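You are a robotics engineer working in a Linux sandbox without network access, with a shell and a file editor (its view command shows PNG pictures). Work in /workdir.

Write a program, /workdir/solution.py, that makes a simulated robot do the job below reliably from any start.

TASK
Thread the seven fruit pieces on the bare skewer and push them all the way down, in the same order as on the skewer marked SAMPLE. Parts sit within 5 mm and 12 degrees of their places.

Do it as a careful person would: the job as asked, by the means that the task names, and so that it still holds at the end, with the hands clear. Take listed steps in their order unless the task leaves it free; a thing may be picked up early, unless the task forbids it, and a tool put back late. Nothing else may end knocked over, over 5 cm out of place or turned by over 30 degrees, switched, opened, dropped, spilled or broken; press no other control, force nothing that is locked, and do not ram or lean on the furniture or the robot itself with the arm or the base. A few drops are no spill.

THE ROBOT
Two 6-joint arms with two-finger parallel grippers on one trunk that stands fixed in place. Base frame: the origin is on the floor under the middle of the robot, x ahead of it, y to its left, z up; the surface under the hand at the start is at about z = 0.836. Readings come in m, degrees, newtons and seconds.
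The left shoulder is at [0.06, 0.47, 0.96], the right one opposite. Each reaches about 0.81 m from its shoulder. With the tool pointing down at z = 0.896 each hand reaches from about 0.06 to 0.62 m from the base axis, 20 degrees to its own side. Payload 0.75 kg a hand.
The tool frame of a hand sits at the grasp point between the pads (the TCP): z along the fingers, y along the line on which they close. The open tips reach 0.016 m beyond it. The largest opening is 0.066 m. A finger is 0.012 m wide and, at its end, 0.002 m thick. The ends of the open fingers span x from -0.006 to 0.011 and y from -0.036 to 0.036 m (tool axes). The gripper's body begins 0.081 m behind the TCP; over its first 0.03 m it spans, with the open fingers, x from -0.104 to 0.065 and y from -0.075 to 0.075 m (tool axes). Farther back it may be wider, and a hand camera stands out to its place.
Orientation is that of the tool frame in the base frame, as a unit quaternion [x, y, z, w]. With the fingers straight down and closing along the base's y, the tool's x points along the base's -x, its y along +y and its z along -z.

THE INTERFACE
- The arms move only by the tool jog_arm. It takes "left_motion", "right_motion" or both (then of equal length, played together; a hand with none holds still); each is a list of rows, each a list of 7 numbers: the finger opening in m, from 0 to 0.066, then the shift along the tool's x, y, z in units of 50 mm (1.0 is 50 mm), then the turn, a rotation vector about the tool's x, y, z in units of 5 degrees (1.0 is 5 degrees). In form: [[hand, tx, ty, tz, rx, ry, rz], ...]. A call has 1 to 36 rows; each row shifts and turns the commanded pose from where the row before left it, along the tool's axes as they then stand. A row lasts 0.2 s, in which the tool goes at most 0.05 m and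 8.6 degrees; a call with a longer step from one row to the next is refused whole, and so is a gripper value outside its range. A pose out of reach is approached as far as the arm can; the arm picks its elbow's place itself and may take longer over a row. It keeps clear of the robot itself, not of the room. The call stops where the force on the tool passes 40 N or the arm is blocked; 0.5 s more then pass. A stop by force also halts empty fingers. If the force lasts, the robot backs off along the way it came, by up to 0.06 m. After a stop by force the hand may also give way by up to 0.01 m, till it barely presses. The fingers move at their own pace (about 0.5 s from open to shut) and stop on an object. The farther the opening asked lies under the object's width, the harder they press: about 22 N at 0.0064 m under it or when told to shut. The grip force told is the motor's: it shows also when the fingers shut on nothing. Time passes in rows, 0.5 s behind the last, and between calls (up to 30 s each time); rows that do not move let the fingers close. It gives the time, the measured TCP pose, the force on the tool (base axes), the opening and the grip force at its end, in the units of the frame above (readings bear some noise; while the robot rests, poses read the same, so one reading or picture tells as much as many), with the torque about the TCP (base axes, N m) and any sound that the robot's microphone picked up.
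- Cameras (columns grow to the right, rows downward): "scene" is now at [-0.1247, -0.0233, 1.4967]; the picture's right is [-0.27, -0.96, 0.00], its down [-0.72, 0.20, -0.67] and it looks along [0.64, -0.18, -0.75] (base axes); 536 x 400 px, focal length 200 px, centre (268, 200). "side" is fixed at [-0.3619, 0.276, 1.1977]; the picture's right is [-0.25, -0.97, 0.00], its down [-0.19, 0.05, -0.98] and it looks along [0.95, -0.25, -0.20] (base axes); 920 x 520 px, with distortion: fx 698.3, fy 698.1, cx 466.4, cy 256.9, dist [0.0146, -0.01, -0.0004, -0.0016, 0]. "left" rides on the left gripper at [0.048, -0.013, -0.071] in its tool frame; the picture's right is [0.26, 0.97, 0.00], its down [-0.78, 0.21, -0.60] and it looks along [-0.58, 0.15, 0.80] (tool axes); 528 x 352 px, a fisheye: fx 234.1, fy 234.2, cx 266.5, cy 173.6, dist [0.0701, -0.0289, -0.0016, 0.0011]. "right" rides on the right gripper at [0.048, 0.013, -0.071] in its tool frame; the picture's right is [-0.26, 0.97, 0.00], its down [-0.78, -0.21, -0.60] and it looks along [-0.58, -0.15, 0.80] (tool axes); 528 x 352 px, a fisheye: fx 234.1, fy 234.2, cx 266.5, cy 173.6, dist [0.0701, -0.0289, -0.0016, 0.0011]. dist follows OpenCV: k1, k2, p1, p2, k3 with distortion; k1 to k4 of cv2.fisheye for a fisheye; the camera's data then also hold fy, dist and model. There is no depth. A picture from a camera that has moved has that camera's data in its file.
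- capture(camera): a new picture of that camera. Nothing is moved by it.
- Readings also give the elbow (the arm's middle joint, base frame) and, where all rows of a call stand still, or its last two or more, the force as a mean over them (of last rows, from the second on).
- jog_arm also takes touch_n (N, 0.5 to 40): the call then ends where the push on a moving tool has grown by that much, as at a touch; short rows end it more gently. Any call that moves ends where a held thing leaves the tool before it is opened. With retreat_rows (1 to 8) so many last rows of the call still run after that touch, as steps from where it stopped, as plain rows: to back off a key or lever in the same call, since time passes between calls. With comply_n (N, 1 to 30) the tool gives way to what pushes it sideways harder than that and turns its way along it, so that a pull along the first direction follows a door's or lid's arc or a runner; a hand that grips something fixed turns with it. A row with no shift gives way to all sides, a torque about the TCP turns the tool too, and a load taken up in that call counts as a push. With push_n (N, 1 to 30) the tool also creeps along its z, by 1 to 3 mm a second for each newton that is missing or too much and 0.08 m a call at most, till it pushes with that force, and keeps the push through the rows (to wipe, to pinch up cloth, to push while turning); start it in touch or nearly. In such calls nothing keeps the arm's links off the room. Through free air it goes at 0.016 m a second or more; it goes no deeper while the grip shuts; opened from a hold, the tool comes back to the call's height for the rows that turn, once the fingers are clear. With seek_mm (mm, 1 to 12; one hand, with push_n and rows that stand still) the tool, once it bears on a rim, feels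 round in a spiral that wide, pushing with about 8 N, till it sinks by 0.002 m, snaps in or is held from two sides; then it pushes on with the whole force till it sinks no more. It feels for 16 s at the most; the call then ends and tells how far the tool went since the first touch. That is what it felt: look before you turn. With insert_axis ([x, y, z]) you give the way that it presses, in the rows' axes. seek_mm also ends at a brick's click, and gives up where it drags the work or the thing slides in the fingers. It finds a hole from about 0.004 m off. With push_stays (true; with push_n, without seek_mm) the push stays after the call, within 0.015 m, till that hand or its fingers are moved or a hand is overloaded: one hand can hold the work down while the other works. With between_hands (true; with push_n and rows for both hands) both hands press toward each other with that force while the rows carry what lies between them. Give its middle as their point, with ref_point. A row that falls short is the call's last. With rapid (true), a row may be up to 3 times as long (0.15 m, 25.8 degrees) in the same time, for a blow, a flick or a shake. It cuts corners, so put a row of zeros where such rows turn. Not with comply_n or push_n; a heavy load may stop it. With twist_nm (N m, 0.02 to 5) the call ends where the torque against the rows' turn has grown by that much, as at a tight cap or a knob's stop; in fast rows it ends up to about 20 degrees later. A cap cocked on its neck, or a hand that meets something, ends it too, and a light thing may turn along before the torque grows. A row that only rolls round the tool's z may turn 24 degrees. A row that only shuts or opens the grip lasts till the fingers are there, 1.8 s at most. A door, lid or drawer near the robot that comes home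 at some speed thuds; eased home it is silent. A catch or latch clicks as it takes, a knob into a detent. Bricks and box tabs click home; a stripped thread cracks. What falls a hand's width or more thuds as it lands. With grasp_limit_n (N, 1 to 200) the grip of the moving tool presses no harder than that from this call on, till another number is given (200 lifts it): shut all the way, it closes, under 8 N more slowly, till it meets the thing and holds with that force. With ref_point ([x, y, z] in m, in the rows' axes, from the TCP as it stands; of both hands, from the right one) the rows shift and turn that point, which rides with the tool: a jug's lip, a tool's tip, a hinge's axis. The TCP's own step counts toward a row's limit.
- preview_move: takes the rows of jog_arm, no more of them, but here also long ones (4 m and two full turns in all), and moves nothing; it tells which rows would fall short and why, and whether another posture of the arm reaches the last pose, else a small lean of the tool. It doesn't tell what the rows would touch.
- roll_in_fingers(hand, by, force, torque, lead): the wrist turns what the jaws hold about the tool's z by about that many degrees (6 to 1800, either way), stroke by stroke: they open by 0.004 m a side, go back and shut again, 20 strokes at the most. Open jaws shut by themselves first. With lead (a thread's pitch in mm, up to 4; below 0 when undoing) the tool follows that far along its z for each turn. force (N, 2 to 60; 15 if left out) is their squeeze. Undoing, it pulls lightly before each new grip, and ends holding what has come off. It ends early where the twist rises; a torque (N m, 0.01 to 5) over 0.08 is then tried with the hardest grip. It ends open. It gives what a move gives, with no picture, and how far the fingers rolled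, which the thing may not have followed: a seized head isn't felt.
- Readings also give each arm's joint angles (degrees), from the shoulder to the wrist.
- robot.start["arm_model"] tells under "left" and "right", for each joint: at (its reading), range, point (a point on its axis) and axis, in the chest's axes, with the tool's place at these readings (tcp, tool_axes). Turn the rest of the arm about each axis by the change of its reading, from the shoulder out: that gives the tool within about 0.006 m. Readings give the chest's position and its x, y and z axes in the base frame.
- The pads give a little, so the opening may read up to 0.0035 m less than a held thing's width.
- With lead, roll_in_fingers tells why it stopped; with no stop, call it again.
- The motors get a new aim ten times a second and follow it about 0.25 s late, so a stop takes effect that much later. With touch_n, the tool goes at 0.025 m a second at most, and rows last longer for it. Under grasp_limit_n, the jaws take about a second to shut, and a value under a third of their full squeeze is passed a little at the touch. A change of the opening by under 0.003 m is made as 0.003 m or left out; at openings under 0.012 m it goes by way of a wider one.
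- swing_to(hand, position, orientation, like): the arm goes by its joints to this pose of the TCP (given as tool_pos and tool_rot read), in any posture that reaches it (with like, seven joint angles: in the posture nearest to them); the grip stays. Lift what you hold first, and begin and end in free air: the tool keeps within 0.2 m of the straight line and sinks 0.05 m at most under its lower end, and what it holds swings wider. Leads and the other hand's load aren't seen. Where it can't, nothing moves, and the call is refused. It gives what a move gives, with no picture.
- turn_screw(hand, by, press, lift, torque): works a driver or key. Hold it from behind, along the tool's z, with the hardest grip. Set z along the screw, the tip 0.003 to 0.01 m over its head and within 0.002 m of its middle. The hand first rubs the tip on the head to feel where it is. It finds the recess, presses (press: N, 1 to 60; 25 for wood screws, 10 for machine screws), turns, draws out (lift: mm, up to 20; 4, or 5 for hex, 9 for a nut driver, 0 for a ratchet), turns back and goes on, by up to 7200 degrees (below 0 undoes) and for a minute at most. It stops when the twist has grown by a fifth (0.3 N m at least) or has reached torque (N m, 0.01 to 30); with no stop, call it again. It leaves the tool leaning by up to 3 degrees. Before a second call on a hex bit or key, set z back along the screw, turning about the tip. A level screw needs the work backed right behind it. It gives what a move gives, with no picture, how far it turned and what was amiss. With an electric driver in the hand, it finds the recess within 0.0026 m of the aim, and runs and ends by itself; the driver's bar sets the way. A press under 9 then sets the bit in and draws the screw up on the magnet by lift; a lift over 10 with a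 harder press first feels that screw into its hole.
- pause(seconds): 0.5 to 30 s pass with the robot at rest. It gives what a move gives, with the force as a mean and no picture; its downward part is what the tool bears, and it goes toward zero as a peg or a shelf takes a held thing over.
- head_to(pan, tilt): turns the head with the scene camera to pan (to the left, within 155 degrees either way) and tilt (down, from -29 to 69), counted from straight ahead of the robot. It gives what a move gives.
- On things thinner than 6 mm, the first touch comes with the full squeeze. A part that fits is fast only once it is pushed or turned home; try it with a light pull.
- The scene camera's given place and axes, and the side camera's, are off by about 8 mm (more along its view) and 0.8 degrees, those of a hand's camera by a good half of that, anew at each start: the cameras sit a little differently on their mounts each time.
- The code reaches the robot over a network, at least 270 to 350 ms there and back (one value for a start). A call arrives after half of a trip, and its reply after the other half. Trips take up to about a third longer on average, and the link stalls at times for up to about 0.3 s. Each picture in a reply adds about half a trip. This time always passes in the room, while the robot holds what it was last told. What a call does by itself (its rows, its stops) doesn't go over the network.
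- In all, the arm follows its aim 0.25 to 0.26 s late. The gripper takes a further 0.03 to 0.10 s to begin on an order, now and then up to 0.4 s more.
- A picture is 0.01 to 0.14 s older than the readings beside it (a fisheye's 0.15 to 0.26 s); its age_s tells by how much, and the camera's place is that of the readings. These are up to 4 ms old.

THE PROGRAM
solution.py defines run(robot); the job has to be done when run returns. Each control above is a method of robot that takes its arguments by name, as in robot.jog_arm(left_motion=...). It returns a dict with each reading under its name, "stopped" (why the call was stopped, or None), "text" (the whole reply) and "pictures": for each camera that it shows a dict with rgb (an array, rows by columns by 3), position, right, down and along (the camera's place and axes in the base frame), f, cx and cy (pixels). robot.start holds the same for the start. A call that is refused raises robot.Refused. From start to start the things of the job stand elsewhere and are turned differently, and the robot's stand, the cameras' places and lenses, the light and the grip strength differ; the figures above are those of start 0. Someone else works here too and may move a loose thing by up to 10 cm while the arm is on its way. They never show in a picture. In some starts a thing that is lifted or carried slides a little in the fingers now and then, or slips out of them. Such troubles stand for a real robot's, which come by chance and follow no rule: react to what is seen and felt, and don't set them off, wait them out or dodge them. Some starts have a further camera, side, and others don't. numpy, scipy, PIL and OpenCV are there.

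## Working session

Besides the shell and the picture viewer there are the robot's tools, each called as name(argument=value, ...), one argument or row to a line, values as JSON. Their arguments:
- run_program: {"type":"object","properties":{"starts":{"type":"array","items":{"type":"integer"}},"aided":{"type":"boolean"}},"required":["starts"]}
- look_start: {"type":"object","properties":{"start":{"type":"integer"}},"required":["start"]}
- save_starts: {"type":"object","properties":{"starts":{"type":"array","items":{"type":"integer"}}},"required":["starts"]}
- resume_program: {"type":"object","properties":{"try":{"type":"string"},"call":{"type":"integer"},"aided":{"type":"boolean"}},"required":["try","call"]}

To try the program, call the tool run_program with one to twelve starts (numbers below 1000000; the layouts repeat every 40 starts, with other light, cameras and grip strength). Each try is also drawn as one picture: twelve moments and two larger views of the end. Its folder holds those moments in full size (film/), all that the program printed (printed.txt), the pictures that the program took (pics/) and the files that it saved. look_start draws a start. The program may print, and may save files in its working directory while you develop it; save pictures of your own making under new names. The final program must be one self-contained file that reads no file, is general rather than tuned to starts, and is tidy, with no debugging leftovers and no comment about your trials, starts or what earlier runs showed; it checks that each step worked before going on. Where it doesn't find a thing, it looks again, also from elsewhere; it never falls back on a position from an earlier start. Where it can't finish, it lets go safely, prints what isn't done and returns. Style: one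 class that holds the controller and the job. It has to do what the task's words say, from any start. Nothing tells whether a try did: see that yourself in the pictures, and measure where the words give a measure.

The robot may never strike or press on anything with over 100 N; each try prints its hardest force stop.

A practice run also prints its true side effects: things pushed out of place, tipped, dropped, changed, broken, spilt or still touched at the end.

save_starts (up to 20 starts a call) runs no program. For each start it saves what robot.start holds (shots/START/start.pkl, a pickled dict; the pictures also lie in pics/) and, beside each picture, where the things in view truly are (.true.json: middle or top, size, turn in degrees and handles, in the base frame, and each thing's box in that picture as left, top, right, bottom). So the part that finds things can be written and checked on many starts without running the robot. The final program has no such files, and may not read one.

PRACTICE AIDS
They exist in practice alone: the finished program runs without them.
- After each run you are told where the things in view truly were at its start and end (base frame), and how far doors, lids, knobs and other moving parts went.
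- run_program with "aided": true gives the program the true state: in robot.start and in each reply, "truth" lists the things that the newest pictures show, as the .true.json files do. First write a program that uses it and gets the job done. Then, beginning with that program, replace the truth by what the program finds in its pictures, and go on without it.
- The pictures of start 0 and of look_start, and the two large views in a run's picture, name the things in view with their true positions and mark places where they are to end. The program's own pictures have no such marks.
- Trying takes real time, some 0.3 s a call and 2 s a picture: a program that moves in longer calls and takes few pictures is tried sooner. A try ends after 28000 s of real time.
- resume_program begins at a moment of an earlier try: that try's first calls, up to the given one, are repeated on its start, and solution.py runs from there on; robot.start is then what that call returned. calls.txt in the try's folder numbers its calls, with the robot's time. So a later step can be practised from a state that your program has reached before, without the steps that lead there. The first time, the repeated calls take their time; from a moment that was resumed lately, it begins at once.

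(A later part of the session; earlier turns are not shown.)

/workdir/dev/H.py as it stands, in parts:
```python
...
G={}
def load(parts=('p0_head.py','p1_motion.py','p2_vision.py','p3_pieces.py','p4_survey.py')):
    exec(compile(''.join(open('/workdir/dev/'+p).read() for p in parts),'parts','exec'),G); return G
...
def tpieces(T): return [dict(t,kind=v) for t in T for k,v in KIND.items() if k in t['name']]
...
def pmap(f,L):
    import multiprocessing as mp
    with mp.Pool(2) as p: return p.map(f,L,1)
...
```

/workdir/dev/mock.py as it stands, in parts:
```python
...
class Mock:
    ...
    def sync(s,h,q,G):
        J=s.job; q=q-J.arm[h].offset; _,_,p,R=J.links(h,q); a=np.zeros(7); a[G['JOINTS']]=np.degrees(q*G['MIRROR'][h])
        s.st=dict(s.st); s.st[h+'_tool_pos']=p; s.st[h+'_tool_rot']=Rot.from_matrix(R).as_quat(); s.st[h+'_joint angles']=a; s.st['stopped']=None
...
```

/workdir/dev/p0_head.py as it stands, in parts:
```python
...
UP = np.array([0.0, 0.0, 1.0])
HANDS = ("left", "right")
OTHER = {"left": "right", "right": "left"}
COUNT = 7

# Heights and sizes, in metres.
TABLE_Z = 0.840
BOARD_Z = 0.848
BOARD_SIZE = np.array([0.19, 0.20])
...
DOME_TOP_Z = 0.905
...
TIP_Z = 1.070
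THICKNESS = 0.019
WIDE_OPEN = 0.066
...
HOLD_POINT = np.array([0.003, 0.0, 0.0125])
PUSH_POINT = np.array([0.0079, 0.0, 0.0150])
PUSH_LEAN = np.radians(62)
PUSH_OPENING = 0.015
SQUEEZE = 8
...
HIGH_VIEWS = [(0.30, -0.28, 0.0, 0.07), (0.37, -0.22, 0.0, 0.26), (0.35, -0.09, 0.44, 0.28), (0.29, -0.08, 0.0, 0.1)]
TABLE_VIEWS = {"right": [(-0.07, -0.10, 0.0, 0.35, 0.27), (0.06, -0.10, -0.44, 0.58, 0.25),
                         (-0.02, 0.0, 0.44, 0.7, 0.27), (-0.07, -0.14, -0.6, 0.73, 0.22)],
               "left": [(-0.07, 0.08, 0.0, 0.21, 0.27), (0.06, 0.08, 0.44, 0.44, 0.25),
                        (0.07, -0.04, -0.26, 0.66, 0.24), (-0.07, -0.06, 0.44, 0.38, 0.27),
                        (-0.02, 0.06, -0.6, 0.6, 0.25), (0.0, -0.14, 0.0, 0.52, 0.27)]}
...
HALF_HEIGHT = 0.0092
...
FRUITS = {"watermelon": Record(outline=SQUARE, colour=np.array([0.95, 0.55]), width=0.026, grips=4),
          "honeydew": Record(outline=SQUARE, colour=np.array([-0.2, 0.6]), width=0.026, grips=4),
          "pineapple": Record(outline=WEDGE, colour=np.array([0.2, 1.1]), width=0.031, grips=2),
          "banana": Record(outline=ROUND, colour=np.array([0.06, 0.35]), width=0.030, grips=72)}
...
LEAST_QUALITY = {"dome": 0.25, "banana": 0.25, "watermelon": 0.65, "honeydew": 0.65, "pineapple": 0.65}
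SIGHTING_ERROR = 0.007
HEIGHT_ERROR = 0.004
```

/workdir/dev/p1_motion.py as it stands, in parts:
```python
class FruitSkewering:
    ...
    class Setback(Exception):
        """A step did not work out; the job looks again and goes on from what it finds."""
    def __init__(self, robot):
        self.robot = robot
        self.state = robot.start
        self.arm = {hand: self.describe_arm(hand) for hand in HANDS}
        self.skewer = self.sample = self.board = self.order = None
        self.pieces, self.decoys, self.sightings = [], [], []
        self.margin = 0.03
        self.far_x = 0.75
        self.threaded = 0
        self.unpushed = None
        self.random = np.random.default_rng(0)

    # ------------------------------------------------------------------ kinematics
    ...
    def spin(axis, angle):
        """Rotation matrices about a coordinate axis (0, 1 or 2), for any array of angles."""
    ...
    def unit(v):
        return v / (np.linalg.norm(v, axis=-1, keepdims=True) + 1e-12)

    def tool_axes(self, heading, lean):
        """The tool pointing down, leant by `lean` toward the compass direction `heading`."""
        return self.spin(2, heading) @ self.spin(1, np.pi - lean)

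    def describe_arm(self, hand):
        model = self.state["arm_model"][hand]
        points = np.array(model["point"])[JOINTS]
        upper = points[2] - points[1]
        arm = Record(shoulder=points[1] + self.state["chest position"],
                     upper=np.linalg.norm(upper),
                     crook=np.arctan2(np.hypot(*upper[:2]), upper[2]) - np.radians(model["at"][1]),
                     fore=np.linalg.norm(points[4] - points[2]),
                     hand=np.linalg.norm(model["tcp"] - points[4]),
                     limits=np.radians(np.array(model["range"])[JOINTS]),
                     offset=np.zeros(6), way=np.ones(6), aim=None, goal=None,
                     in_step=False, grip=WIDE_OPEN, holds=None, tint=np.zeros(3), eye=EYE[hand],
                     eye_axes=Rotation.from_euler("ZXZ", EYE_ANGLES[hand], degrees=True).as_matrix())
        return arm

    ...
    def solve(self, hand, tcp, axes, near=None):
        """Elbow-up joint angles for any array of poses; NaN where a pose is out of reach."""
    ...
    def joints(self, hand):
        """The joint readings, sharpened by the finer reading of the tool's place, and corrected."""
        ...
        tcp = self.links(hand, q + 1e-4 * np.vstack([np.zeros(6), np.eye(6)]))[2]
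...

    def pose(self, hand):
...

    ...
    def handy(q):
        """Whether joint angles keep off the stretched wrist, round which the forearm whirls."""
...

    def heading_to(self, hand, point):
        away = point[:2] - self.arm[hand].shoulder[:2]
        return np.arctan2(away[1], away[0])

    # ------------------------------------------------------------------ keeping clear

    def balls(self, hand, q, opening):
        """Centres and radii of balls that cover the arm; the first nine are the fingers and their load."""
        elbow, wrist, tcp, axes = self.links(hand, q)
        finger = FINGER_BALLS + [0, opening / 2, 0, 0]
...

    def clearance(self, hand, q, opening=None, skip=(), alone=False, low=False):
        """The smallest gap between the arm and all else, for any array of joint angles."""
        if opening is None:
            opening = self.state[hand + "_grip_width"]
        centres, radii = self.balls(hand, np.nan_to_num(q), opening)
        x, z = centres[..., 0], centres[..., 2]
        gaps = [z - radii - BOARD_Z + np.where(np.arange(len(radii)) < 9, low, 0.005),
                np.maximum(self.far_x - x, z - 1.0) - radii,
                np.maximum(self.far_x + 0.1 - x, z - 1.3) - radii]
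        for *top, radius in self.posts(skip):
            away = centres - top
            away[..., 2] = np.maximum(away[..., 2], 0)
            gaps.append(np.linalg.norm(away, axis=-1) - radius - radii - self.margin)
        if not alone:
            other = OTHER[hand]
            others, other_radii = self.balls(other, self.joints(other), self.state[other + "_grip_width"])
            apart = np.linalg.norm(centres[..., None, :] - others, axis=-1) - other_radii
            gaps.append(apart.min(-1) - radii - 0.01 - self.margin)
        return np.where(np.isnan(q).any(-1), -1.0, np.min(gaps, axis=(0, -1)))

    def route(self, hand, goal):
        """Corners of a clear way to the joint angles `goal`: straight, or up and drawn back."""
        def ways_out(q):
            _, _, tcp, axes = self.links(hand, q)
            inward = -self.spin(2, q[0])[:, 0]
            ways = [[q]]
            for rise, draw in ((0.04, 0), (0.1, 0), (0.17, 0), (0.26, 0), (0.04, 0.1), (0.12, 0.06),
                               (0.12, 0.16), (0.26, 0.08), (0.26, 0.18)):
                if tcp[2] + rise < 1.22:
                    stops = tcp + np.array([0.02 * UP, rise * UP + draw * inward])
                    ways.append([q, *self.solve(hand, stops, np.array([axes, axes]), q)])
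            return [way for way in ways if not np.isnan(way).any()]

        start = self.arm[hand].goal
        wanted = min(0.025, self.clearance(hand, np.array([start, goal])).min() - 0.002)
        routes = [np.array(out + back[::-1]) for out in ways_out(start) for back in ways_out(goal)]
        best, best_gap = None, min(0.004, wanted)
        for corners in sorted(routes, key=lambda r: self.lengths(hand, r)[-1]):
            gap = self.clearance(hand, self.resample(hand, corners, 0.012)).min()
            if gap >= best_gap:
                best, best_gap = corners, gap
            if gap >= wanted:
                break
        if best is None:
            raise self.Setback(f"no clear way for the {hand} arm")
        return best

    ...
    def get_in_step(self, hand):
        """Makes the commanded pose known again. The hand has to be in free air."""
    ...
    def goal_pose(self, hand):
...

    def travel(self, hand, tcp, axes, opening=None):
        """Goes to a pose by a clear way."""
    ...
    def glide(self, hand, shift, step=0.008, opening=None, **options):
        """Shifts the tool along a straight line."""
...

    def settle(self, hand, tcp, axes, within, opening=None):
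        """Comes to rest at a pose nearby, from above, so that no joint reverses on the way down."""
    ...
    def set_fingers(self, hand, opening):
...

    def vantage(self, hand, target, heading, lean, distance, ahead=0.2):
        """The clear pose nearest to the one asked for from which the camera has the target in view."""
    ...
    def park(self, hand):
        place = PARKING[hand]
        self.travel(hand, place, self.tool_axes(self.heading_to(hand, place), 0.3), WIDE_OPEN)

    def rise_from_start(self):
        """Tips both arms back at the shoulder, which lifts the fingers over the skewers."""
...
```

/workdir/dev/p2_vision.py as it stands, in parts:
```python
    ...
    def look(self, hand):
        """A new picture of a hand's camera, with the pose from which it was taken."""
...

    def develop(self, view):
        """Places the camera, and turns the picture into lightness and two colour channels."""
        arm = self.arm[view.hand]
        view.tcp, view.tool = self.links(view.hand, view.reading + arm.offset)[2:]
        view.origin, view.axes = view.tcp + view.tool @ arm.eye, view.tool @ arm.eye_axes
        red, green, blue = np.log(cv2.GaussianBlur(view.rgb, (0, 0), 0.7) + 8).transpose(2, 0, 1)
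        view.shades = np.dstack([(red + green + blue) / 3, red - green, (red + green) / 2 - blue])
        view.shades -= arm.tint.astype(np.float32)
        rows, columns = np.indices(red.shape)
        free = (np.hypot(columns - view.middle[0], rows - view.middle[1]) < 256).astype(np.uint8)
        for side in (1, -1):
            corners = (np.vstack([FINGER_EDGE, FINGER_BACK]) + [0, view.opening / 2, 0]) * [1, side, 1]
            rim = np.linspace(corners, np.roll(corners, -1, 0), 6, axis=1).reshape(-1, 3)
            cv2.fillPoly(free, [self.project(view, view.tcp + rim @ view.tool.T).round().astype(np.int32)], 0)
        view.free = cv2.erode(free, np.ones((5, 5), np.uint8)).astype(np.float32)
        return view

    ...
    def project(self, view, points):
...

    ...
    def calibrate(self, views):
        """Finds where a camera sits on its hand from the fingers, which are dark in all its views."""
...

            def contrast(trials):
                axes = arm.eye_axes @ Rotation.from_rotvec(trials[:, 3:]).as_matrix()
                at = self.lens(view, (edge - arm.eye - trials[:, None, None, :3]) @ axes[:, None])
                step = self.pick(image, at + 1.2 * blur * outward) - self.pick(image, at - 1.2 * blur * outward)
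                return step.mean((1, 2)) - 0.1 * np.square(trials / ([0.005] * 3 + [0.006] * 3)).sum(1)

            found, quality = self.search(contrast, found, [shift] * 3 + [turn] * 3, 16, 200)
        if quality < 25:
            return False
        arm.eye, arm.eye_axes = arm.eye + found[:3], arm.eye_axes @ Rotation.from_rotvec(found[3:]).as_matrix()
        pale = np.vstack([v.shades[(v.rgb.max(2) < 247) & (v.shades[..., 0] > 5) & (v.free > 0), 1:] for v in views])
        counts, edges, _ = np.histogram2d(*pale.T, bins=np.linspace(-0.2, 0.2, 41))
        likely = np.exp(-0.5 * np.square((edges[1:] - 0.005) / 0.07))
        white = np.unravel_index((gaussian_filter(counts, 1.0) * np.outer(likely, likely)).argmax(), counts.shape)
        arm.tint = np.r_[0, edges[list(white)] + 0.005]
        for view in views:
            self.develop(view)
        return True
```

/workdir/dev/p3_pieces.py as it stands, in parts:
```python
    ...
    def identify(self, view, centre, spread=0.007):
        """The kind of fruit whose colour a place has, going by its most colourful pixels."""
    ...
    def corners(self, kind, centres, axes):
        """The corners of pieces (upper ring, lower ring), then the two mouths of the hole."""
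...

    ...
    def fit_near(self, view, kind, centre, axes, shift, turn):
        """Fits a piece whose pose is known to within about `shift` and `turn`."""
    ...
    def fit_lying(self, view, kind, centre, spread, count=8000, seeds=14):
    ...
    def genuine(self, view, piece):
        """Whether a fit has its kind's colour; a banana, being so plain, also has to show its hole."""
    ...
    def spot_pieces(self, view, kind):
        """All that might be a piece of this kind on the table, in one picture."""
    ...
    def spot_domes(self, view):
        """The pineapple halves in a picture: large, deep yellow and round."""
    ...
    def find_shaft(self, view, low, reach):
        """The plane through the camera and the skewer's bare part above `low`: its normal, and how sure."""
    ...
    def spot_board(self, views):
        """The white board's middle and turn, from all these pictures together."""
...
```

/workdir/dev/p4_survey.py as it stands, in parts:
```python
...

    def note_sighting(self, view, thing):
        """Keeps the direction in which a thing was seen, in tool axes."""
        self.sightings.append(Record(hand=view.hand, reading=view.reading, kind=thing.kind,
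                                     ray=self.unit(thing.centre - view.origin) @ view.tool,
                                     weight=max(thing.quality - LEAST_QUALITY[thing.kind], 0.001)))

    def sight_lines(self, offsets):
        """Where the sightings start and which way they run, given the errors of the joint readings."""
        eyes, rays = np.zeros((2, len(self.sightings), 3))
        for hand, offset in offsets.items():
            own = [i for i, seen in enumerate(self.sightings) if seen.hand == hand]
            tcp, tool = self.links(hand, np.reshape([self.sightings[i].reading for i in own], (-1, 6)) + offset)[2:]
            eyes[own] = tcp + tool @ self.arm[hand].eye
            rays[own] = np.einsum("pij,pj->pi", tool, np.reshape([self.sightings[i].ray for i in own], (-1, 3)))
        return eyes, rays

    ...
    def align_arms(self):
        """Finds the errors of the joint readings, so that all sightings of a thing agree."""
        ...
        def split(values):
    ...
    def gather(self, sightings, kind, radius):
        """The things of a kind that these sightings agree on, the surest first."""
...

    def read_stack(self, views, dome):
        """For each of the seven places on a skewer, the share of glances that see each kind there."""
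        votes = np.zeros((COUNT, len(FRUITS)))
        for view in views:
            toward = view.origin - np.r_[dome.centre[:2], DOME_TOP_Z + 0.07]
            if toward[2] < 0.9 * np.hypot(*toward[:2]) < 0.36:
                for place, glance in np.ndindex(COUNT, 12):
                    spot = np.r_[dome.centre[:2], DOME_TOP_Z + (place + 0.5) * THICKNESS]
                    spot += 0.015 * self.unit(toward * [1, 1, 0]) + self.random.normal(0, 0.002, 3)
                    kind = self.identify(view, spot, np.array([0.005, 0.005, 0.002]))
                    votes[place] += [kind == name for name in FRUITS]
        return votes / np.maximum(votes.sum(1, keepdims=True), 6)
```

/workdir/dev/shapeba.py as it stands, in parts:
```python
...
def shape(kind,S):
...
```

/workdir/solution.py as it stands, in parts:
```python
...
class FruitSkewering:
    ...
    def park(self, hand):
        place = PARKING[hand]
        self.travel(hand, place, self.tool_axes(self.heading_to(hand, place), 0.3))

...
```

```bash
cd /workdir/dev; python3 - <<'E'
import re
def sub(f,a,b):
    s=open(f).read(); assert s.count(a)==1,(f,a,s.count(a)); open(f,'w').write(s.replace(a,b))
sub('p1_motion.py','''        self.pieces, self.decoys, self.sightings = [], [], []
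''','''        self.pieces, self.decoys, self.sightings, self.unsearched = [], [], [], []
''')
sub('p1_motion.py','''offset=np.zeros(6), way=np.ones(6), aim=None, goal=None,''','''offset=np.zeros(6), way=np.ones(6), aim=None, goal=None, claims=[],''')
sub('p1_motion.py','''    def clearance(self, hand, q, opening=None, skip=(), alone=False, low=False):''','''    def clearance(self, hand, q, opening=None, skip=(), alone=False, leeway=0.0):''')
sub('p1_motion.py','''        gaps = [z - radii - BOARD_Z + np.where(np.arange(len(radii)) < 9, low, 0.005),
                np.maximum(self.far_x - x, z - 1.0) - radii,
''','''        fingers = np.arange(len(radii)) < 9
        gaps = [z - radii - BOARD_Z + np.where(fingers, leeway, 0.005),
                np.maximum(self.far_x - x, z - 1.0) - radii + fingers * leeway,
''')
sub('p1_motion.py','''        if not alone:
            other = OTHER[hand]
            others, other_radii = self.balls(other, self.joints(other), self.state[other + "_grip_width"])
''','''        other = OTHER[hand]
        for angles in [] if alone else [self.joints(other), *self.arm[other].claims]:
            others, other_radii = self.balls(other, angles, self.state[other + "_grip_width"])
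''')
sub('p1_motion.py','''    def route(self, hand, goal):''','''    def unease(self, hand, tcp, axes, rises, opening, skip=()):
        """How awkward it is to go through poses at these rises; infinite where it cannot be done."""
        q = self.solve(hand, tcp + np.multiply.outer(rises, UP + 0 * tcp), axes)
        hard = self.clearance(hand, q, opening, [*skip, *self.pieces], True, 0.03).min(0)
        soft = self.clearance(hand, q, opening, skip, True, 0.03).min(0)
        cost = (np.square(q[..., 3]).max(0) + np.square(np.minimum(hard - 0.025, 0) / 0.012)
                + np.square(np.minimum(soft - 0.005, 0) / 0.005))
        return np.where((hard > 0.004) & self.handy(q).all(0), cost, np.inf)

    def route(self, hand, goal):''')
sub('p1_motion.py','''        self.travel(hand, place, self.tool_axes(self.heading_to(hand, place), 0.3), WIDE_OPEN)''','''        self.travel(hand, place, self.tool_axes(self.heading_to(hand, place), 0.3))''')
sub('p1_motion.py','''    def heading_to(self, hand, point):
        away = point[:2] - self.arm[hand].shoulder[:2]
        return np.arctan2(away[1], away[0])
''','''    def heading_to(self, hand, point):
        away = point - self.arm[hand].shoulder
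        return np.arctan2(away[..., 1], away[..., 0])

    def nearer_hand(self, point):
        """The hand to look at a place; the right one is preferred."""
        left, right = (np.linalg.norm(point - self.arm[hand].shoulder) for hand in HANDS)
        return "left" if right > max(left, 0.7) else "right"
''')
sub('p2_vision.py','''    def develop(self, view):''','''    def glance(self, hand, target, heading, lean, distance, ahead=0.2):
        """Takes the empty hand to where it has the target in view, and looks."""
        self.travel(hand, *self.vantage(hand, target, heading, lean, distance, ahead), WIDE_OPEN)
        return self.look(hand)

    def develop(self, view):''')
sub('p4_survey.py','''reading=view.reading, kind=thing.kind,
''','''reading=view.reading, kind=thing.kind, centre=thing.centre,
''')
E
cat >> p4_survey.py <<'E'

    def track_domes(self, view):
        """Follows the pineapple halves, in case one was moved; tells whether one was."""
        moved = False
        for seen in self.spot_domes(view):
            dome = min(self.skewer, self.sample, key=lambda known: np.linalg.norm(known.centre - seen.centre))
            if seen.quality > 0.5 and 0.012 < np.linalg.norm(dome.centre - seen.centre) < 0.115:
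                dome.centre, moved = seen.centre, True
        return moved

    def place_domes(self):
        domes = self.gather(self.sightings, "dome", 0.02 + self.margin)
        others = [dome for dome in domes if np.linalg.norm(dome.centre - domes[0].centre) > 0.11]
        if not others:
            raise self.Setback("the two skewers were not found")
        self.sample, self.skewer = sorted([domes[0], others[0]], key=lambda dome: dome.centre[1])
        self.sample.filled_to = self.skewer.filled_to = DOME_TOP_Z + COUNT * THICKNESS

    def tour(self, hand):
        """Pictures of the table round the board, and of the skewers from the side."""
        self.park(OTHER[hand])
        stops = [(self.board.centre + [x, y, 0], *how) for x, y, *how in TABLE_VIEWS[hand]]
        for dome in [self.skewer, self.sample][:1 if hand == "left" else 2]:
            stops.append((dome.centre + 0.08 * UP, 0.0, 0.8, 0.22, 0.1))
        return [self.glance(hand, target, heading + self.random.normal(0, 0.05), *how) for target, heading, *how in stops]

    def survey(self):
        """Finds the skewers, the board, the pieces and their order, and with them the arms' errors."""
        self.park("left")
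        views, self.sightings = [], []
        for place in HIGH_VIEWS + self.random.normal(0, 0.004, np.shape(HIGH_VIEWS)):
            self.travel("right", np.r_[place[:2], 1.135], self.tool_axes(*place[2:]), WIDE_OPEN)
            views.append(self.look("right"))
        self.calibrate(views)
        for view in views:
            self.note_sightings(view, self.spot_domes(view))
        self.place_domes()
        self.board = self.spot_board(views)
        self.far_x = self.board.centre[0] + 0.16
        views += self.tour("right")
        views += self.calibrate(self.tour("left"))
        self.sightings = []
        for view in views:
            self.note_sightings(view, self.spot_domes(view))
            for kind in FRUITS:
                self.note_sightings(view, self.spot_pieces(view, kind))
        self.align_arms()
        self.margin = 0.0
        self.place_domes()
        self.board = self.spot_board([self.develop(view) for view in views])
        self.far_x = self.board.centre[0] + 0.16
        self.read_order(views)
        self.list_pieces()

    def read_order(self, views):
        """Tells the sample from the bare skewer by its colours, and reads them from the bottom up."""
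        domes, votes = [self.skewer, self.sample], 0
        for _ in range(4):
            for view in views:
                self.track_domes(view)
                votes = votes + np.array([self.read_stack(view, dome) for dome in domes])
            shares = votes / np.maximum(votes.sum(2, keepdims=True), 6)
            coloured = shares.sum(1) @ [kind != "banana" for kind in FRUITS]
            full = coloured.argmax()
            if np.ptp(coloured) > 1.5 and shares[full].max(1).min() > 0.55:
                self.sample, self.skewer = domes[full], domes[1 - full]
                self.skewer.filled_to = DOME_TOP_Z
                self.order = [list(FRUITS)[kind] for kind in shares[full].argmax(1)]
                return
            self.park("left")
            views = [self.glance("right", dome.centre + 0.08 * UP, self.random.normal(0, 0.4), 0.85, 0.18, 0.1)
                     for dome in domes]
        raise self.Setback("the sample could not be read")

    def list_pieces(self):
        """Takes the surest sightings for the pieces, as many of each kind as the sample has."""
        found = [piece for kind in FRUITS for piece in self.gather(self.sightings, kind, 0.012)]
        found.sort(key=lambda piece: -piece.quality / (1 + (np.linalg.norm(piece.centre - self.board.centre) / 0.3) ** 6))
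        self.pieces = []
        for piece in found:
            if self.is_new(piece) and sum(other.kind == piece.kind for other in self.pieces) < self.order.count(piece.kind):
                self.pieces.append(piece)
        self.pieces.sort(key=lambda piece: np.linalg.norm(piece.centre - self.skewer.centre))

    def is_new(self, piece):
        """Whether a find is neither a known piece nor a place that has twice proved to hold none."""
        def near(things):
            return sum(np.linalg.norm(piece.centre - thing.centre) < 0.022 for thing in things)
        return near(self.pieces) == 0 and near([decoy for decoy in self.decoys if decoy.kind == piece.kind]) < 2

    def forget(self, piece):
        self.pieces = [other for other in self.pieces if other is not piece]

    def plan_search(self, place):
        """Lists the places to look at for a lost piece, from where it was last."""
        grid = self.board.centre + np.mgrid[-0.13:0.12:0.12, -0.45:0.3:0.12, 0:1].reshape(3, -1).T
        grid += self.random.normal(0, [0.015, 0.015, 0], grid.shape)
        self.unsearched = [np.r_[place[:2], BOARD_Z], *grid[np.argsort(np.linalg.norm(grid - place, axis=1))]]

    def search_table(self, kind):
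        """Looks at the next place on the table for a piece of this kind."""
        if not self.unsearched:
            self.decoys = []
            self.plan_search(self.board.centre)
        place = self.unsearched.pop(0)
        hand = self.nearer_hand(place)
        self.park(OTHER[hand])
        view = self.glance(hand, place, self.random.normal(0, 0.4), 0.4, 0.22)
        self.track_domes(view)
        for piece in sorted(self.spot_pieces(view, kind), key=lambda found: -found.quality):
            if piece.quality > LEAST_QUALITY[kind] + 0.08 and self.is_new(piece):
                self.pieces.append(Record(kind=kind, centre=piece.centre, tries=0))
E
python3 - <<'E'
def sub(f,a,b):
    s=open(f).read(); assert s.count(a)==1,(f,a,s.count(a)); open(f,'w').write(s.replace(a,b))
f='/workdir/dev/p4_survey.py'; s=open(f).read()
a=s.index('    def note_sighting('); b=s.index('    def sight_lines')
s=s[:a]+'''    def note_sightings(self, view, things):
        """Keeps the directions in which things were seen, in tool axes."""
        for thing in things:
            weight = thing.quality - LEAST_QUALITY[thing.kind]
            if weight > 0.02:
                self.sightings.append(Record(hand=view.hand, reading=view.reading, kind=thing.kind, centre=thing.centre,
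                                             ray=self.unit(thing.centre - view.origin) @ view.tool, weight=weight))

'''+s[b:]
a=s.index('    def read_stack('); b=s.index('    def track_domes')
s=s[:a]+'''    def read_stack(self, view, dome):
        """For each of the seven places on a skewer, how many glimpses show each kind there."""
        votes = np.zeros((COUNT, len(FRUITS)))
        toward = view.origin - np.r_[dome.centre[:2], DOME_TOP_Z + 0.07]
        if toward[2] < 1.1 * np.hypot(*toward[:2]) < 0.4:
            for place, _ in np.ndindex(COUNT, 12):
                spot = np.r_[dome.centre[:2], DOME_TOP_Z + (place + 0.5) * THICKNESS]
                spot += 0.015 * self.unit(toward * [1, 1, 0]) + self.random.normal(0, 0.002, 3)
                kind = self.identify(view, spot, np.array([0.005, 0.005, 0.002]))
                votes[place] += [kind == name for name in FRUITS]
        return votes

'''+s[b:]
open(f,'w').write(s)
f='/workdir/dev/p2_vision.py'
sub(f,'''        if quality < 25:
            return False
''','''        if quality < 25:
            raise self.Setback(f"the {view.hand} camera does not make out its fingers")
''')
sub(f,'''        for view in views:
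            self.develop(view)
        return True
''','''        return [self.develop(view) for view in views]
''')
E
cat > p5_job.py <<'E'

    # ------------------------------------------------------------------ taking and laying down

    @staticmethod
    def upright_lean(hole):
        """The tool's lean at which a hole that runs this way in tool axes stands upright."""
        return (np.arctan2(hole[..., 0], hole[..., 2]) + 1.17) % np.pi - 1.17

    @staticmethod
    def misfit(closing, grips):
        """The angle between a closing line, in a piece's axes, and the nearest of its grips."""
        turn = (np.arctan2(closing[..., 1], closing[..., 0]) + np.pi / grips) % (2 * np.pi / grips) - np.pi / grips
        return np.arccos(np.minimum(np.cos(turn) * np.hypot(closing[..., 0], closing[..., 1]), 1))

    def skewer_poses(self, leans, point, heights, opening):
        """For each lean, the best axes with which the right hand takes `point` down the skewer, and their cost."""
        turn = np.radians(np.arange(-75, 76, 3))[:, None]
        axes = self.tool_axes(self.heading_to("right", self.skewer.centre) + turn, leans)
        cost = self.unease("right", self.skewer.centre * [1, 1, 0] - axes @ point, axes, heights, opening, [self.skewer])
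        cost = cost + turn ** 2
        return axes[cost.argmin(0), np.arange(len(leans))], cost.min(0)

    def threading_poses(self):
        axes, cost = self.skewer_poses(THREADING_LEANS, HOLD_POINT, [TIP_Z - 0.045, TIP_Z, TIP_Z + 0.04], 0.04)
        return axes, np.minimum(cost + np.square((THREADING_LEANS - 0.66) / 0.35), 99)

    def plan_grasp(self, piece, former=None):
        """The best grasp: one in which the right hand can thread the piece, else one to lay it down better."""
        fruit = FRUITS[piece.kind]
        axes = self.tool_axes(*np.radians(np.mgrid[-180:180:2, -5:51:5].reshape(2, -1)))
        closing, lean = axes[:, :, 1] @ piece.axes, self.upright_lean(piece.axes[:, 2] @ axes)
        direct = np.interp(lean, THREADING_LEANS, self.threading_poses()[1], 99, 99)
        direct += np.square(self.misfit(closing, fruit.grips) / 0.15)
        left_over = np.maximum(np.abs(lean - 0.4) - 0.45, 0)
        relay = 9 + np.square(self.misfit(closing, max(fruit.grips, 4)) / 0.2) + 4 * left_over + 12 * (left_over > 0.72)
        by_faces = 24 + np.square(np.arccos(np.minimum(np.abs(closing[:, 2]), 1)) / 0.2)
        relay = np.minimum(relay + np.square(lean - 0.4), by_faces)
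        width = np.ptp(self.corners(piece.kind, piece.centre, piece.axes) @ axes[:, :, 1].T, axis=0)
        opening = min(fruit.width + 0.02, WIDE_OPEN)

        # Beside the board, a finger that comes down over its edge has to stay higher.
        tips = piece.centre + np.multiply.outer([-0.5, 0.5], (opening + 0.004) * axes[:, :, 1]) - self.board.centre
        over = (np.abs(tips @ self.board.axes)[..., :2] < BOARD_SIZE / 2 + 0.008).all(-1).any(0)
        rise = over * np.clip(BOARD_Z + 0.008 - piece.centre[2], 0, 0.005)
        tcp = piece.centre + np.outer(rise, UP) - axes @ HOLD_POINT
        grasps = []
        for hand, cost in (("right", np.minimum(direct, relay)), ("left", relay)):
            cost = cost + 300 * rise
            if former:
                cost += 3 * (hand != former.hand) + np.minimum(30 * (3 - np.einsum("pij,ij->p", axes, former.axes)), 3)
            elif piece.tries:
                cost += 2 * piece.tries * np.sin(axes.reshape(-1, 9) @ self.random.normal(0, 1.5, 9))
            near = np.flatnonzero(cost < 40)
            cost = cost[near] + self.unease(hand, tcp[near], axes[near], [-0.02, 0, 0.045], opening, [piece])
            if np.isfinite(cost).any():
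                best = near[cost.argmin()]
                grasps.append(Record(hand=hand, tcp=tcp[best], axes=axes[best], opening=opening, width=width[best],
                                     cost=cost.min()))
        if not grasps:
            raise self.Setback(f"no way to grasp the {piece.kind}")
        return min(grasps, key=lambda grasp: grasp.cost)

    def examine(self, view, piece, spread):
        """Finds how a piece lies; one that is not there is taken off the list."""
        self.track_domes(view)
        found = self.fit_lying(view, piece.kind, piece.centre, spread)
        if found.quality < NEAR_QUALITY[piece.kind] or not self.genuine(view, found):
            self.forget(piece)
            self.decoys.append(piece)
            self.plan_search(piece.centre)
            raise self.Setback(f"no {piece.kind} where one was seen")
        piece.centre, piece.axes = found.centre, found.axes

    def approach(self, piece):
        """Brings the open fingers round a piece, looking again at each stage; gives the grasp."""
        hand = self.nearer_hand(piece.centre)
        self.park(OTHER[hand])
        self.examine(self.glance(hand, piece.centre, self.random.normal(0, 0.2), 0.4, 0.15), piece, 0.006)
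        grasp = self.plan_grasp(piece)
        for _ in range(4):
            self.park(OTHER[grasp.hand])
            self.travel(grasp.hand, grasp.tcp + 0.03 * UP, grasp.axes, grasp.opening)
            self.examine(self.look(grasp.hand), piece, 0.004)
            former, grasp = grasp, self.plan_grasp(piece, grasp)
            if grasp.hand == former.hand and np.trace(former.axes.T @ grasp.axes) > 2.96:
                break
        for attempt in range(4):
            if grasp.hand != former.hand or np.trace(former.axes.T @ grasp.axes) < 2.9:
                break
            self.settle(grasp.hand, grasp.tcp, grasp.axes, 0.001)
            view = self.look(grasp.hand)
            found = self.fit_near(view, piece.kind, piece.centre, piece.axes, 0.004, 0.2)
            if found.quality < NEAR_QUALITY[piece.kind]:
                break
            piece.centre, piece.axes = found.centre, found.axes
            former, grasp = grasp, self.plan_grasp(piece, grasp)
            miss = (grasp.tcp - view.tcp) @ view.tool * [1, 0.6, 1]
            if np.linalg.norm(miss) < 0.0018 + 0.0005 * attempt and np.trace(view.tool.T @ grasp.axes) > 2.98:
                return grasp
        raise self.Setback(f"the fingers did not get round the {piece.kind}")

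    def pick_up(self, piece):
        try:
            grasp = self.approach(piece)
            width = self.set_fingers(grasp.hand, 0)
            if not -0.009 < width - grasp.width < 0.004:
                self.set_fingers(grasp.hand, grasp.opening)
                raise self.Setback(f"the fingers did not close on the {piece.kind}")
        except self.Setback:
            piece.tries += 1
            raise
        self.forget(piece)
        tcp, tool = self.pose(grasp.hand)
        self.arm[grasp.hand].holds = Record(kind=piece.kind, centre=(piece.centre - tcp) @ tool * [1, 0, 1],
                                            axes=tool.T @ piece.axes, tries=piece.tries, threadable=grasp.hand == "right")
        self.glide(grasp.hand, 0.045 * UP)
        self.check_hold(self.look(grasp.hand), 0.3)

    def check_hold(self, view, turn=0.15):
        """Measures how a piece sits in the fingers; gives it as it stands in the room."""
        held = self.arm[view.hand].holds
        found = self.fit_near(view, held.kind, view.tcp + view.tool @ held.centre, view.tool @ held.axes, 0.004, turn)
        if found.quality < NEAR_QUALITY[held.kind]:
            held.threadable = False
            raise self.Setback(f"the {held.kind} is not seen in the fingers")
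        held.centre, held.axes = (found.centre - view.tcp) @ view.tool, view.tool.T @ found.axes
        return found

    def plan_laying(self, hand):
        """Where and how to lay the held piece on the board, so that the right hand can take it well."""
        held = self.arm[hand].holds
        spots = self.board.centre + np.mgrid[-0.066:0.067:0.022, -0.07:0.071:0.028, 0:1].reshape(3, -1).T @ self.board.axes.T
        spots = spots[:, None] + 0.011 * UP
        heading = np.radians(np.arange(-90, 121, 7.5))
        by_faces = abs(held.axes[1, 2]) > 0.7
        side_grip = not by_faces and self.misfit(held.axes[1], FRUITS[held.kind].grips) > np.pi / 4
        again = 99
        for turn in np.arange(4) * np.pi / 2:
            if FRUITS[held.kind].grips > 2 and not by_faces or (round(turn / (np.pi / 2)) % 2 == 1) == (by_faces or side_grip):
                axes = self.tool_axes(heading + turn, 0.7)
                again = np.minimum(again, self.unease("right", spots - axes @ HOLD_POINT, axes, [0, 0.045], 0.055))
        wanted = 0.4 if by_faces else self.upright_lean(held.axes[:, 2])
        leans = np.clip(wanted, -0.1, 0.87) + np.radians([0, -7, 7, -14, 14, 21, 28])
        axes = self.tool_axes(heading, leans[:, None, None])
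        cost = self.unease(hand, spots - axes @ held.centre, axes, [-0.02, 0, 0.045], 0.055) + again
        cost += np.abs(leans - wanted)[:, None, None] * 12 + self.random.normal(0, 0.1 + 0.5 * held.tries, cost.shape)
        cost += np.square((spots - self.board.centre) / 0.08).sum(-1)
        for piece in self.pieces:
            cost += np.square(np.minimum(np.linalg.norm(spots - piece.centre, axis=-1) - 0.055, 0) / 0.008)
        if not np.isfinite(cost).any():
            raise self.Setback(f"no place to lay the {held.kind} down")
        lean, spot, turn = np.unravel_index(cost.argmin(), cost.shape)
        return spots[spot, 0], axes[lean, 0, turn]

    def lay_down(self, hand):
        arm = self.arm[hand]
        self.park(OTHER[hand])
        spot, axes = self.plan_laying(hand)
        self.travel(hand, spot + 0.03 * UP - axes @ arm.holds.centre, axes)
        self.settle(hand, spot + 0.012 * UP - axes @ arm.holds.centre, axes, 0.002)
        tcp, tool = self.pose(hand)
        centre = tcp + tool @ arm.holds.centre
        drop = self.corners(arm.holds.kind, centre, tool @ arm.holds.axes)[:, 2].min() - BOARD_Z
        self.glide(hand, -drop * UP, 0.004)
        self.set_fingers(hand, self.state[hand + "_grip_width"] + 0.022)
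        self.pieces.insert(0, Record(kind=arm.holds.kind, centre=np.r_[centre[:2], spot[2]], tries=arm.holds.tries))
        arm.holds = None
        self.glide(hand, 0.045 * UP)

    # ------------------------------------------------------------------ threading

    def threading_axes(self):
        """The right hand's axes for threading what it holds, or None if the piece sits badly."""
        held = self.arm["right"].holds
        lean = self.upright_lean(held.axes[:, 2])
        off_centre = self.tool_axes(0, lean) @ (held.centre - HOLD_POINT)
        if not held.threadable or abs(off_centre[0]) > 0.005 or abs(off_centre[2]) > 0.008:
            return None
        if self.misfit(held.axes[1], FRUITS[held.kind].grips) > 0.3:
            return None
        axes, cost = self.threading_poses()
        tilt = np.where(cost < 99, np.abs(THREADING_LEANS - lean), np.inf)
        return axes[tilt.argmin()] if tilt.min() < 0.1 else None

    def watch_domes(self):
        """Has the left camera see where the skewers stand; tells whether one was moved."""
        return self.track_domes(self.glance("left", self.skewer.centre + 0.04 * UP, 0, 0.5, 0.36))

    def see_held_piece(self):
        """The piece in the right hand as each camera sees it: the pictures and the fits."""
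        right = self.look("right")
        piece = self.check_hold(right)
        left = self.look("left")
        dark = (left.rgb.max(2) < 75) & (np.hypot(left.shades[..., 1], left.shades[..., 2]) < 0.25)
        left.free *= 1 - cv2.dilate(dark.astype(np.uint8), np.ones((3, 3), np.uint8))
        aside = self.fit_near(left, piece.kind, piece.centre + self.disparity, piece.axes, 0.005, 0.04)
        self.disparity = aside.centre - piece.centre
        return [right, left], [piece, aside]

    def sight_shaft(self, views, fits):
        """The skewer's plane in each picture, found below the piece."""
        planes = []
        for view, piece in zip(views, fits):
            outline = cv2.convexHull(self.project(view, self.corners(piece.kind, piece.centre, piece.axes)).astype(np.int32))
            cv2.fillConvexPoly(view.free, outline, 0)
            cv2.polylines(view.free, [outline], True, 0, 5)
            normal, quality = self.find_shaft(view, self.skewer.filled_to + 0.004, 0.014)
            if quality < SHAFT_QUALITY:
                raise self.Setback(f"the {view.hand} camera does not see the skewer")
            planes.append((normal, normal @ view.origin))
        return planes

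    @staticmethod
    def aim_error(planes, fits):
        """The level shift that brings the lower mouth of the piece's hole into both planes."""
        misses = [level - normal @ (piece.centre - HALF_HEIGHT * piece.axes[:, 2] * np.sign(piece.axes[2, 2]))
                  for (normal, level), piece in zip(planes, fits)]
        return np.r_[np.linalg.solve([normal[:2] for normal, _ in planes], misses), 0]

    def hover(self, axes):
        """Brings the held piece over the tip, and the left camera to its side."""
        right = self.arm["right"]
        self.park("left")
        for _ in range(3):
            place = np.r_[self.skewer.centre[:2], TIP_Z + 0.04] - axes @ right.holds.centre
            self.travel("right", place, axes)
            if not self.watch_domes():
                break
            axes = self.threading_axes()
            if axes is None:
                raise self.Setback("the skewer was moved")
        right.claims = self.solve("right", place - np.outer([0.04, 0.085], UP), axes[None])
        across = np.arctan2(-axes[0, 1], axes[1, 1]) - np.pi / 2 - self.heading_to("left", self.skewer.centre)
        try:
            self.travel("left", *self.vantage("left", self.skewer.centre + 0.18 * UP, 0.5 * across, 0.8, 0.19))
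        finally:
            right.claims = []
        return axes

    def thread(self, axes):
        """Steers the held piece's hole onto the tip with both cameras, slips it on and lets go."""
        axes, held = self.hover(axes), self.arm["right"].holds
        centre = np.r_[self.skewer.centre[:2], TIP_Z + 0.02]
        for attempt in range(8):
            self.settle("right", centre - axes @ held.centre, axes, 0.0005)
            views, fits = self.see_held_piece()
            planes = self.sight_shaft(views, fits)
            shift = self.aim_error(planes, fits)
            centre[:2] = (fits[0].centre + shift)[:2]
            self.skewer.centre[:2] = centre[:2]
            if abs(fits[0].axes[2, 2]) < np.cos(0.15):
                raise self.Setback(f"the {held.kind} turned in the fingers")
            if np.linalg.norm(shift) < 0.0007 + 0.00012 * attempt:
                break
        else:
            raise self.Setback("the hole could not be brought over the tip")
        self.glide("right", (TIP_Z - fits[0].centre[2]) * UP, 0.003)
        fits = self.see_held_piece()[1]
        if np.linalg.norm(self.aim_error(planes, fits)) > 0.003 or abs(fits[0].axes[2, 2]) < np.cos(0.25):
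            raise self.Setback("the tip missed the hole")
        self.unpushed = fits[0]
        self.glide("right", (TIP_Z - 0.036 - fits[0].centre[2]) * UP, 0.004)
        for _ in range(3):
            self.unpushed = self.see_held_piece()[1][0]
            if self.unpushed.centre[2] < TIP_Z - 0.02:
                break
            self.glide("right", -0.007 * UP, 0.004)
        self.set_fingers("right", self.state["right_grip_width"] + 0.022)
        self.arm["right"].holds = None
        self.rise_clear("right")

    def push_down(self):
        """Slides the piece down with a finger on either side of the skewer, till it sits on the last one."""
        piece, seat = self.unpushed, self.skewer.filled_to + THICKNESS
        self.park("left")
        axes, cost = self.skewer_poses(PUSH_LEANS, PUSH_POINT, np.linspace(seat - 0.015, TIP_Z + 0.03, 6), PUSH_OPENING)
        axes = axes[(cost + 10 * np.abs(PUSH_LEANS - PUSH_LEANS[0])).argmin()]
        place = np.r_[self.skewer.centre[:2], TIP_Z + 0.012]
        self.travel("right", place + 0.015 * UP - axes @ PUSH_POINT, axes, PUSH_OPENING)
        for _ in range(3):
            self.settle("right", place - axes @ PUSH_POINT, axes, 0.001)
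            found = self.fit_near(self.look("right"), piece.kind, np.r_[place[:2], piece.centre[2]], piece.axes, 0.006, 0.15)
            if found.quality < NEAR_QUALITY[piece.kind]:
                if self.watch_domes():
                    raise self.Setback("the skewer was moved")
                self.park("left")
                break
            shift, place[:2] = found.centre[:2] - place[:2], found.centre[:2]
            if np.linalg.norm(shift) < 0.0015:
                break

        def height():
            tcp, tool = self.pose("right")
            return (tcp + tool @ PUSH_POINT)[2]

        self.glide("right", (seat + 0.002 - height()) * UP, 0.007)
        heights = [height()]
        for _ in range(11):
            self.glide("right", -0.003 * UP, 0.003)
            heights.append(height())
            if len(heights) > 2 and heights[-3] - heights[-1] < 0.0025 and heights[-1] < seat + 0.006:
                break
        self.leave_skewer()
        if heights[-1] > seat + 0.006:
            raise self.Setback(f"the {piece.kind} did not go all the way down")
        self.unpushed = None
        if heights[-1] < seat - THICKNESS / 2:
            self.plan_search(self.skewer.centre)
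            raise self.Setback(f"the {piece.kind} is not on the skewer")
        self.threaded += 1
        self.skewer.filled_to = seat

    def leave_skewer(self):
        tcp, tool = self.pose("right")
        self.glide("right", (tcp[2] + 0.015 - self.goal_pose("right")[0][2]) * UP)
        self.set_fingers("right", 0.04)
        self.rise_clear("right")

    def rise_clear(self, hand):
        """Lifts a hand straight off the skewer or the table."""
        tcp = self.goal_pose(hand)[0]
        if self.skewer is not None and np.linalg.norm((tcp - self.skewer.centre)[:2]) < 0.04:
            rise = TIP_Z + 0.04 - tcp[2]
        else:
            rise = BOARD_Z + 0.06 - tcp[2]
        if rise > 0.005:
            self.glide(hand, rise * UP, 0.012)

    # ------------------------------------------------------------------ the job

    def recover(self):
        """After a setback: notes a piece that has slipped out, and brings the hands into the clear."""
        for hand, arm in self.arm.items():
            if arm.holds and (self.unpushed or self.set_fingers(hand, 0) < 0.012):
                self.plan_search(self.pose(hand)[0])
                arm.holds = None
                if self.unpushed:
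                    self.set_fingers(hand, 0.05)
            self.rise_clear(hand)
        for hand, arm in self.arm.items():
            if not arm.in_step:
                self.park(hand)
                if not arm.in_step:
                    self.get_in_step(hand)

    def step(self):
        """Does the next thing that the state of the job calls for."""
        if self.order is None:
            self.survey()
        elif self.unpushed:
            self.push_down()
        elif self.arm["left"].holds:
            self.lay_down("left")
        elif self.arm["right"].holds:
            axes = self.threading_axes()
            if axes is None:
                self.lay_down("right")
            else:
                self.thread(axes)
        else:
            kind = self.order[self.threaded]
            known = [piece for piece in self.pieces if piece.kind == kind]
            if known:
                self.pick_up(min(known, key=lambda piece: piece.tries))
            else:
                self.search_table(kind)

    def work(self):
        self.rise_from_start()
        shaken = False
        for _ in range(MOST_STEPS):
            try:
                if shaken:
                    shaken = False
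                    self.recover()
                if self.threaded == COUNT:
                    break
                self.step()
            except self.Setback as setback:
                print(f"Trying again: {setback}.")
                shaken = True
        for hand in HANDS:
            self.park(hand)
        print(f"{self.threaded} of {COUNT} pieces are on the skewer.")
E
python3 - <<'E'
def sub(f,a,b):
    s=open(f).read(); assert s.count(a)==1,(f,a,s.count(a)); open(f,'w').write(s.replace(a,b))
sub('/workdir/dev/p0_head.py','PUSH_LEAN = np.radians(62)\n','THREADING_LEANS = np.radians(np.arange(16, 61, 2))\nPUSH_LEANS = np.radians([62, 66, 58, 70])\n')
sub('/workdir/dev/p0_head.py','SIGHTING_ERROR =','NEAR_QUALITY = {"banana": 0.3, "watermelon": 0.6, "honeydew": 0.6, "pineapple": 0.6}\nSHAFT_QUALITY = 0.08\nSIGHTING_ERROR =')
sub('/workdir/dev/p0_head.py','COUNT = 7\n','COUNT = 7\nMOST_STEPS = 160\n')
sub('/workdir/dev/p1_motion.py','        self.unpushed = None\n','        self.unpushed = None\n        self.disparity = np.zeros(3)\n')
E
tail -c 100 p0_head.py | cat -A | tail -3; head -3 p1_motion.py
```

```text
SHAFT_QUALITY = 0.08$
SIGHTING_ERROR = 0.007$
HEIGHT_ERROR = 0.004$


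class FruitSkewering:
```

```bash
cd /workdir/dev; cat > m3.py <<'E'
import os,sys; os.environ['OMP_NUM_THREADS']=os.environ['OPENBLAS_NUM_THREADS']='1'
from mock import *
import time,io,contextlib,traceback
from H import tpieces,pmap
R=types.SimpleNamespace; UP=np.array([0,0,1.]); PARTS=['p0_head.py','p1_motion.py','p2_vision.py','p3_pieces.py','p4_survey.py','p5_job.py']
def one(n):
    G={}; exec(compile(''.join(open('/workdir/dev/'+p).read() for p in PARTS),'parts','exec'),G); C=G['FruitSkewering']; M=Mock(n%40); M.G=G; rng=np.random.default_rng(n)
    g=lambda k:np.array([t for t in M.start['truth'] if k in t['name']][0]['centre'])
    W=[R(kind=t['kind'],centre=np.array(t['centre']),quality=1.,axes=C.spin(2,rng.uniform(0,7)*(t['tilt']>0))@C.spin(0,np.radians(t['tilt']))@C.spin(2,np.radians(t['yaw'])*(t['tilt']<55))) for t in tpieces(M.start['truth'])]
    held={}; on=[]; ev=[]; K=g('bare'); jog=M.jog_arm; gaps=[]
    def jog_arm(**k):
        h='left' if 'left_motion' in k else 'right'; w=k[h+'_motion'][-1][0]; jog(**k); J=M.job; p,A=J.pose(h)
        if w==0 and h not in held:
            c=min(W,key=lambda c:np.linalg.norm(c.centre-p-A@G['HOLD_POINT'])); y=A[:,1]@c.axes
            N=np.vstack([np.eye(3),-np.eye(3)]+([J.unit(y*[1,1,0])] if c.kind=='banana' else [])); nn=N[(N@y).argmax()]; c.axes=Rot.align_vectors([A[:,1]],[c.axes@nn])[0].as_matrix()@c.axes
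            held[h]=(c,(c.centre-p)@A,A.T@c.axes); ev.append(f"{h[0].upper()}{c.kind[0]}{np.degrees(np.arccos(-A[2,2])):.0f}")
        if h in held:
            c,a,b=held[h]; c.centre,c.axes=p+A@a,A@b; M.st[h+'_grip_width']=np.ptp(J.corners(c.kind,c.centre,c.axes)@A[:,1])
            if w>0:
                del held[h]; M.st[h+'_grip_width']=w
                if c.centre[2]>1: on.append(c); ev.append(f"T{np.degrees(np.arccos(-A[2,2])):.0f}/{np.degrees(np.arctan2(-A[0,1],A[1,1])):.0f};")
                else:
                    t=np.degrees(np.arccos(abs(c.axes[2,2]))); ev.append(f'd{t:.0f}' if t>2 else 'd')
                    if t<50: c.axes=Rot.align_vectors([UP],[c.axes[:,2]*np.sign(c.axes[2,2])])[0].as_matrix()@c.axes
        if w==G['PUSH_OPENING']:
            z=(p+A@G['PUSH_POINT'])[2]; s=.905+.019*len(on)
            if z<s: M.sync(h,J.solve(h,p+(s-z)*UP,A),G); on[-1].centre=np.r_[K[:2],s-.0095]
        return M.st
    M.jog_arm=jog_arm
    class S(C):
        def look(s,h):
            M.pics+=1; p,A=s.pose(h); return R(hand=h,tcp=p,tool=A,origin=p+A@s.arm[h].eye,reading=s.joints(h))
        def calibrate(s,V): return V
        def develop(s,v): return v
        def align_arms(s): pass
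        def genuine(s,v,p): return True
        def spot_domes(s,v): return [R(kind='dome',centre=np.r_[g(k)[:2],.87],quality=1) for k in('bare','sample')]
        def spot_board(s,V): return R(centre=g('board')+.004*UP,axes=np.eye(3),quality=1)
        def spot_pieces(s,v,k): return [c for c in W if c.kind==k and c.centre[2]<.88]
        def read_order(s,V): s.order='pineapple watermelon banana pineapple honeydew watermelon pineapple'.split(); s.skewer.filled_to=.905
        def fit_lying(s,v,k,c,*a): b=min(W,key=lambda w:np.linalg.norm(w.centre-c)); return R(**vars(b))
        fit_near=fit_lying
        def see_held_piece(s): V=[s.look('right'),s.look('left')]; p=s.check_hold(V[0]); gaps.append((np.linalg.norm(V[1].origin-p.centre),abs(np.cross(*[s.unit((v.origin-K)*[1,1,0]) for v in V])[2]))); return V,[p,p]
        def sight_shaft(s,V,F): N=[s.unit(np.cross(UP,K-v.origin)) for v in V]; return [(x,x@K) for x in N]
    J=S(M); M.job=J; t0=time.time(); out=io.StringIO()
    with contextlib.redirect_stdout(out):
        try: J.work()
        except Exception: traceback.print_exc(file=out)
    L=out.getvalue().splitlines(); gaps=np.array(gaps+[(0,1)])
    return f"{n} {time.time()-t0:.0f}s c{M.calls} p{M.pics} d{gaps[:,0].max():.2f} s{gaps[:,1].min():.2f} "+(' '.join(ev[:40]) if V_ else f"relays {sum(e[0]=='d' for e in ev)}")+' '+' | '.join(f'{L.count(l)}x {l}' for l in dict.fromkeys(L) if not l.startswith('7 of'))[:900]
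V_=len(sys.argv)>2
for l in pmap(one,eval(sys.argv[1])): print(l)
E
python3 m3.py "[0,5,18,19]" v
```

```text
0 83s c187 p21 d0.00 s1.00 Rp30 158x Trying again: no place to lay the pineapple down. | 1x 0 of 7 pieces are on the skewer.
5 82s c187 p21 d0.00 s1.00 Rp30 158x Trying again: no place to lay the pineapple down. | 1x 0 of 7 pieces are on the skewer.
18 82s c187 p21 d0.00 s1.00 Rp45 158x Trying again: no place to lay the pineapple down. | 1x 0 of 7 pieces are on the skewer.
19 83s c187 p21 d0.00 s1.00 Rp35 158x Trying again: no place to lay the pineapple down. | 1x 0 of 7 pieces are on the skewer.
```

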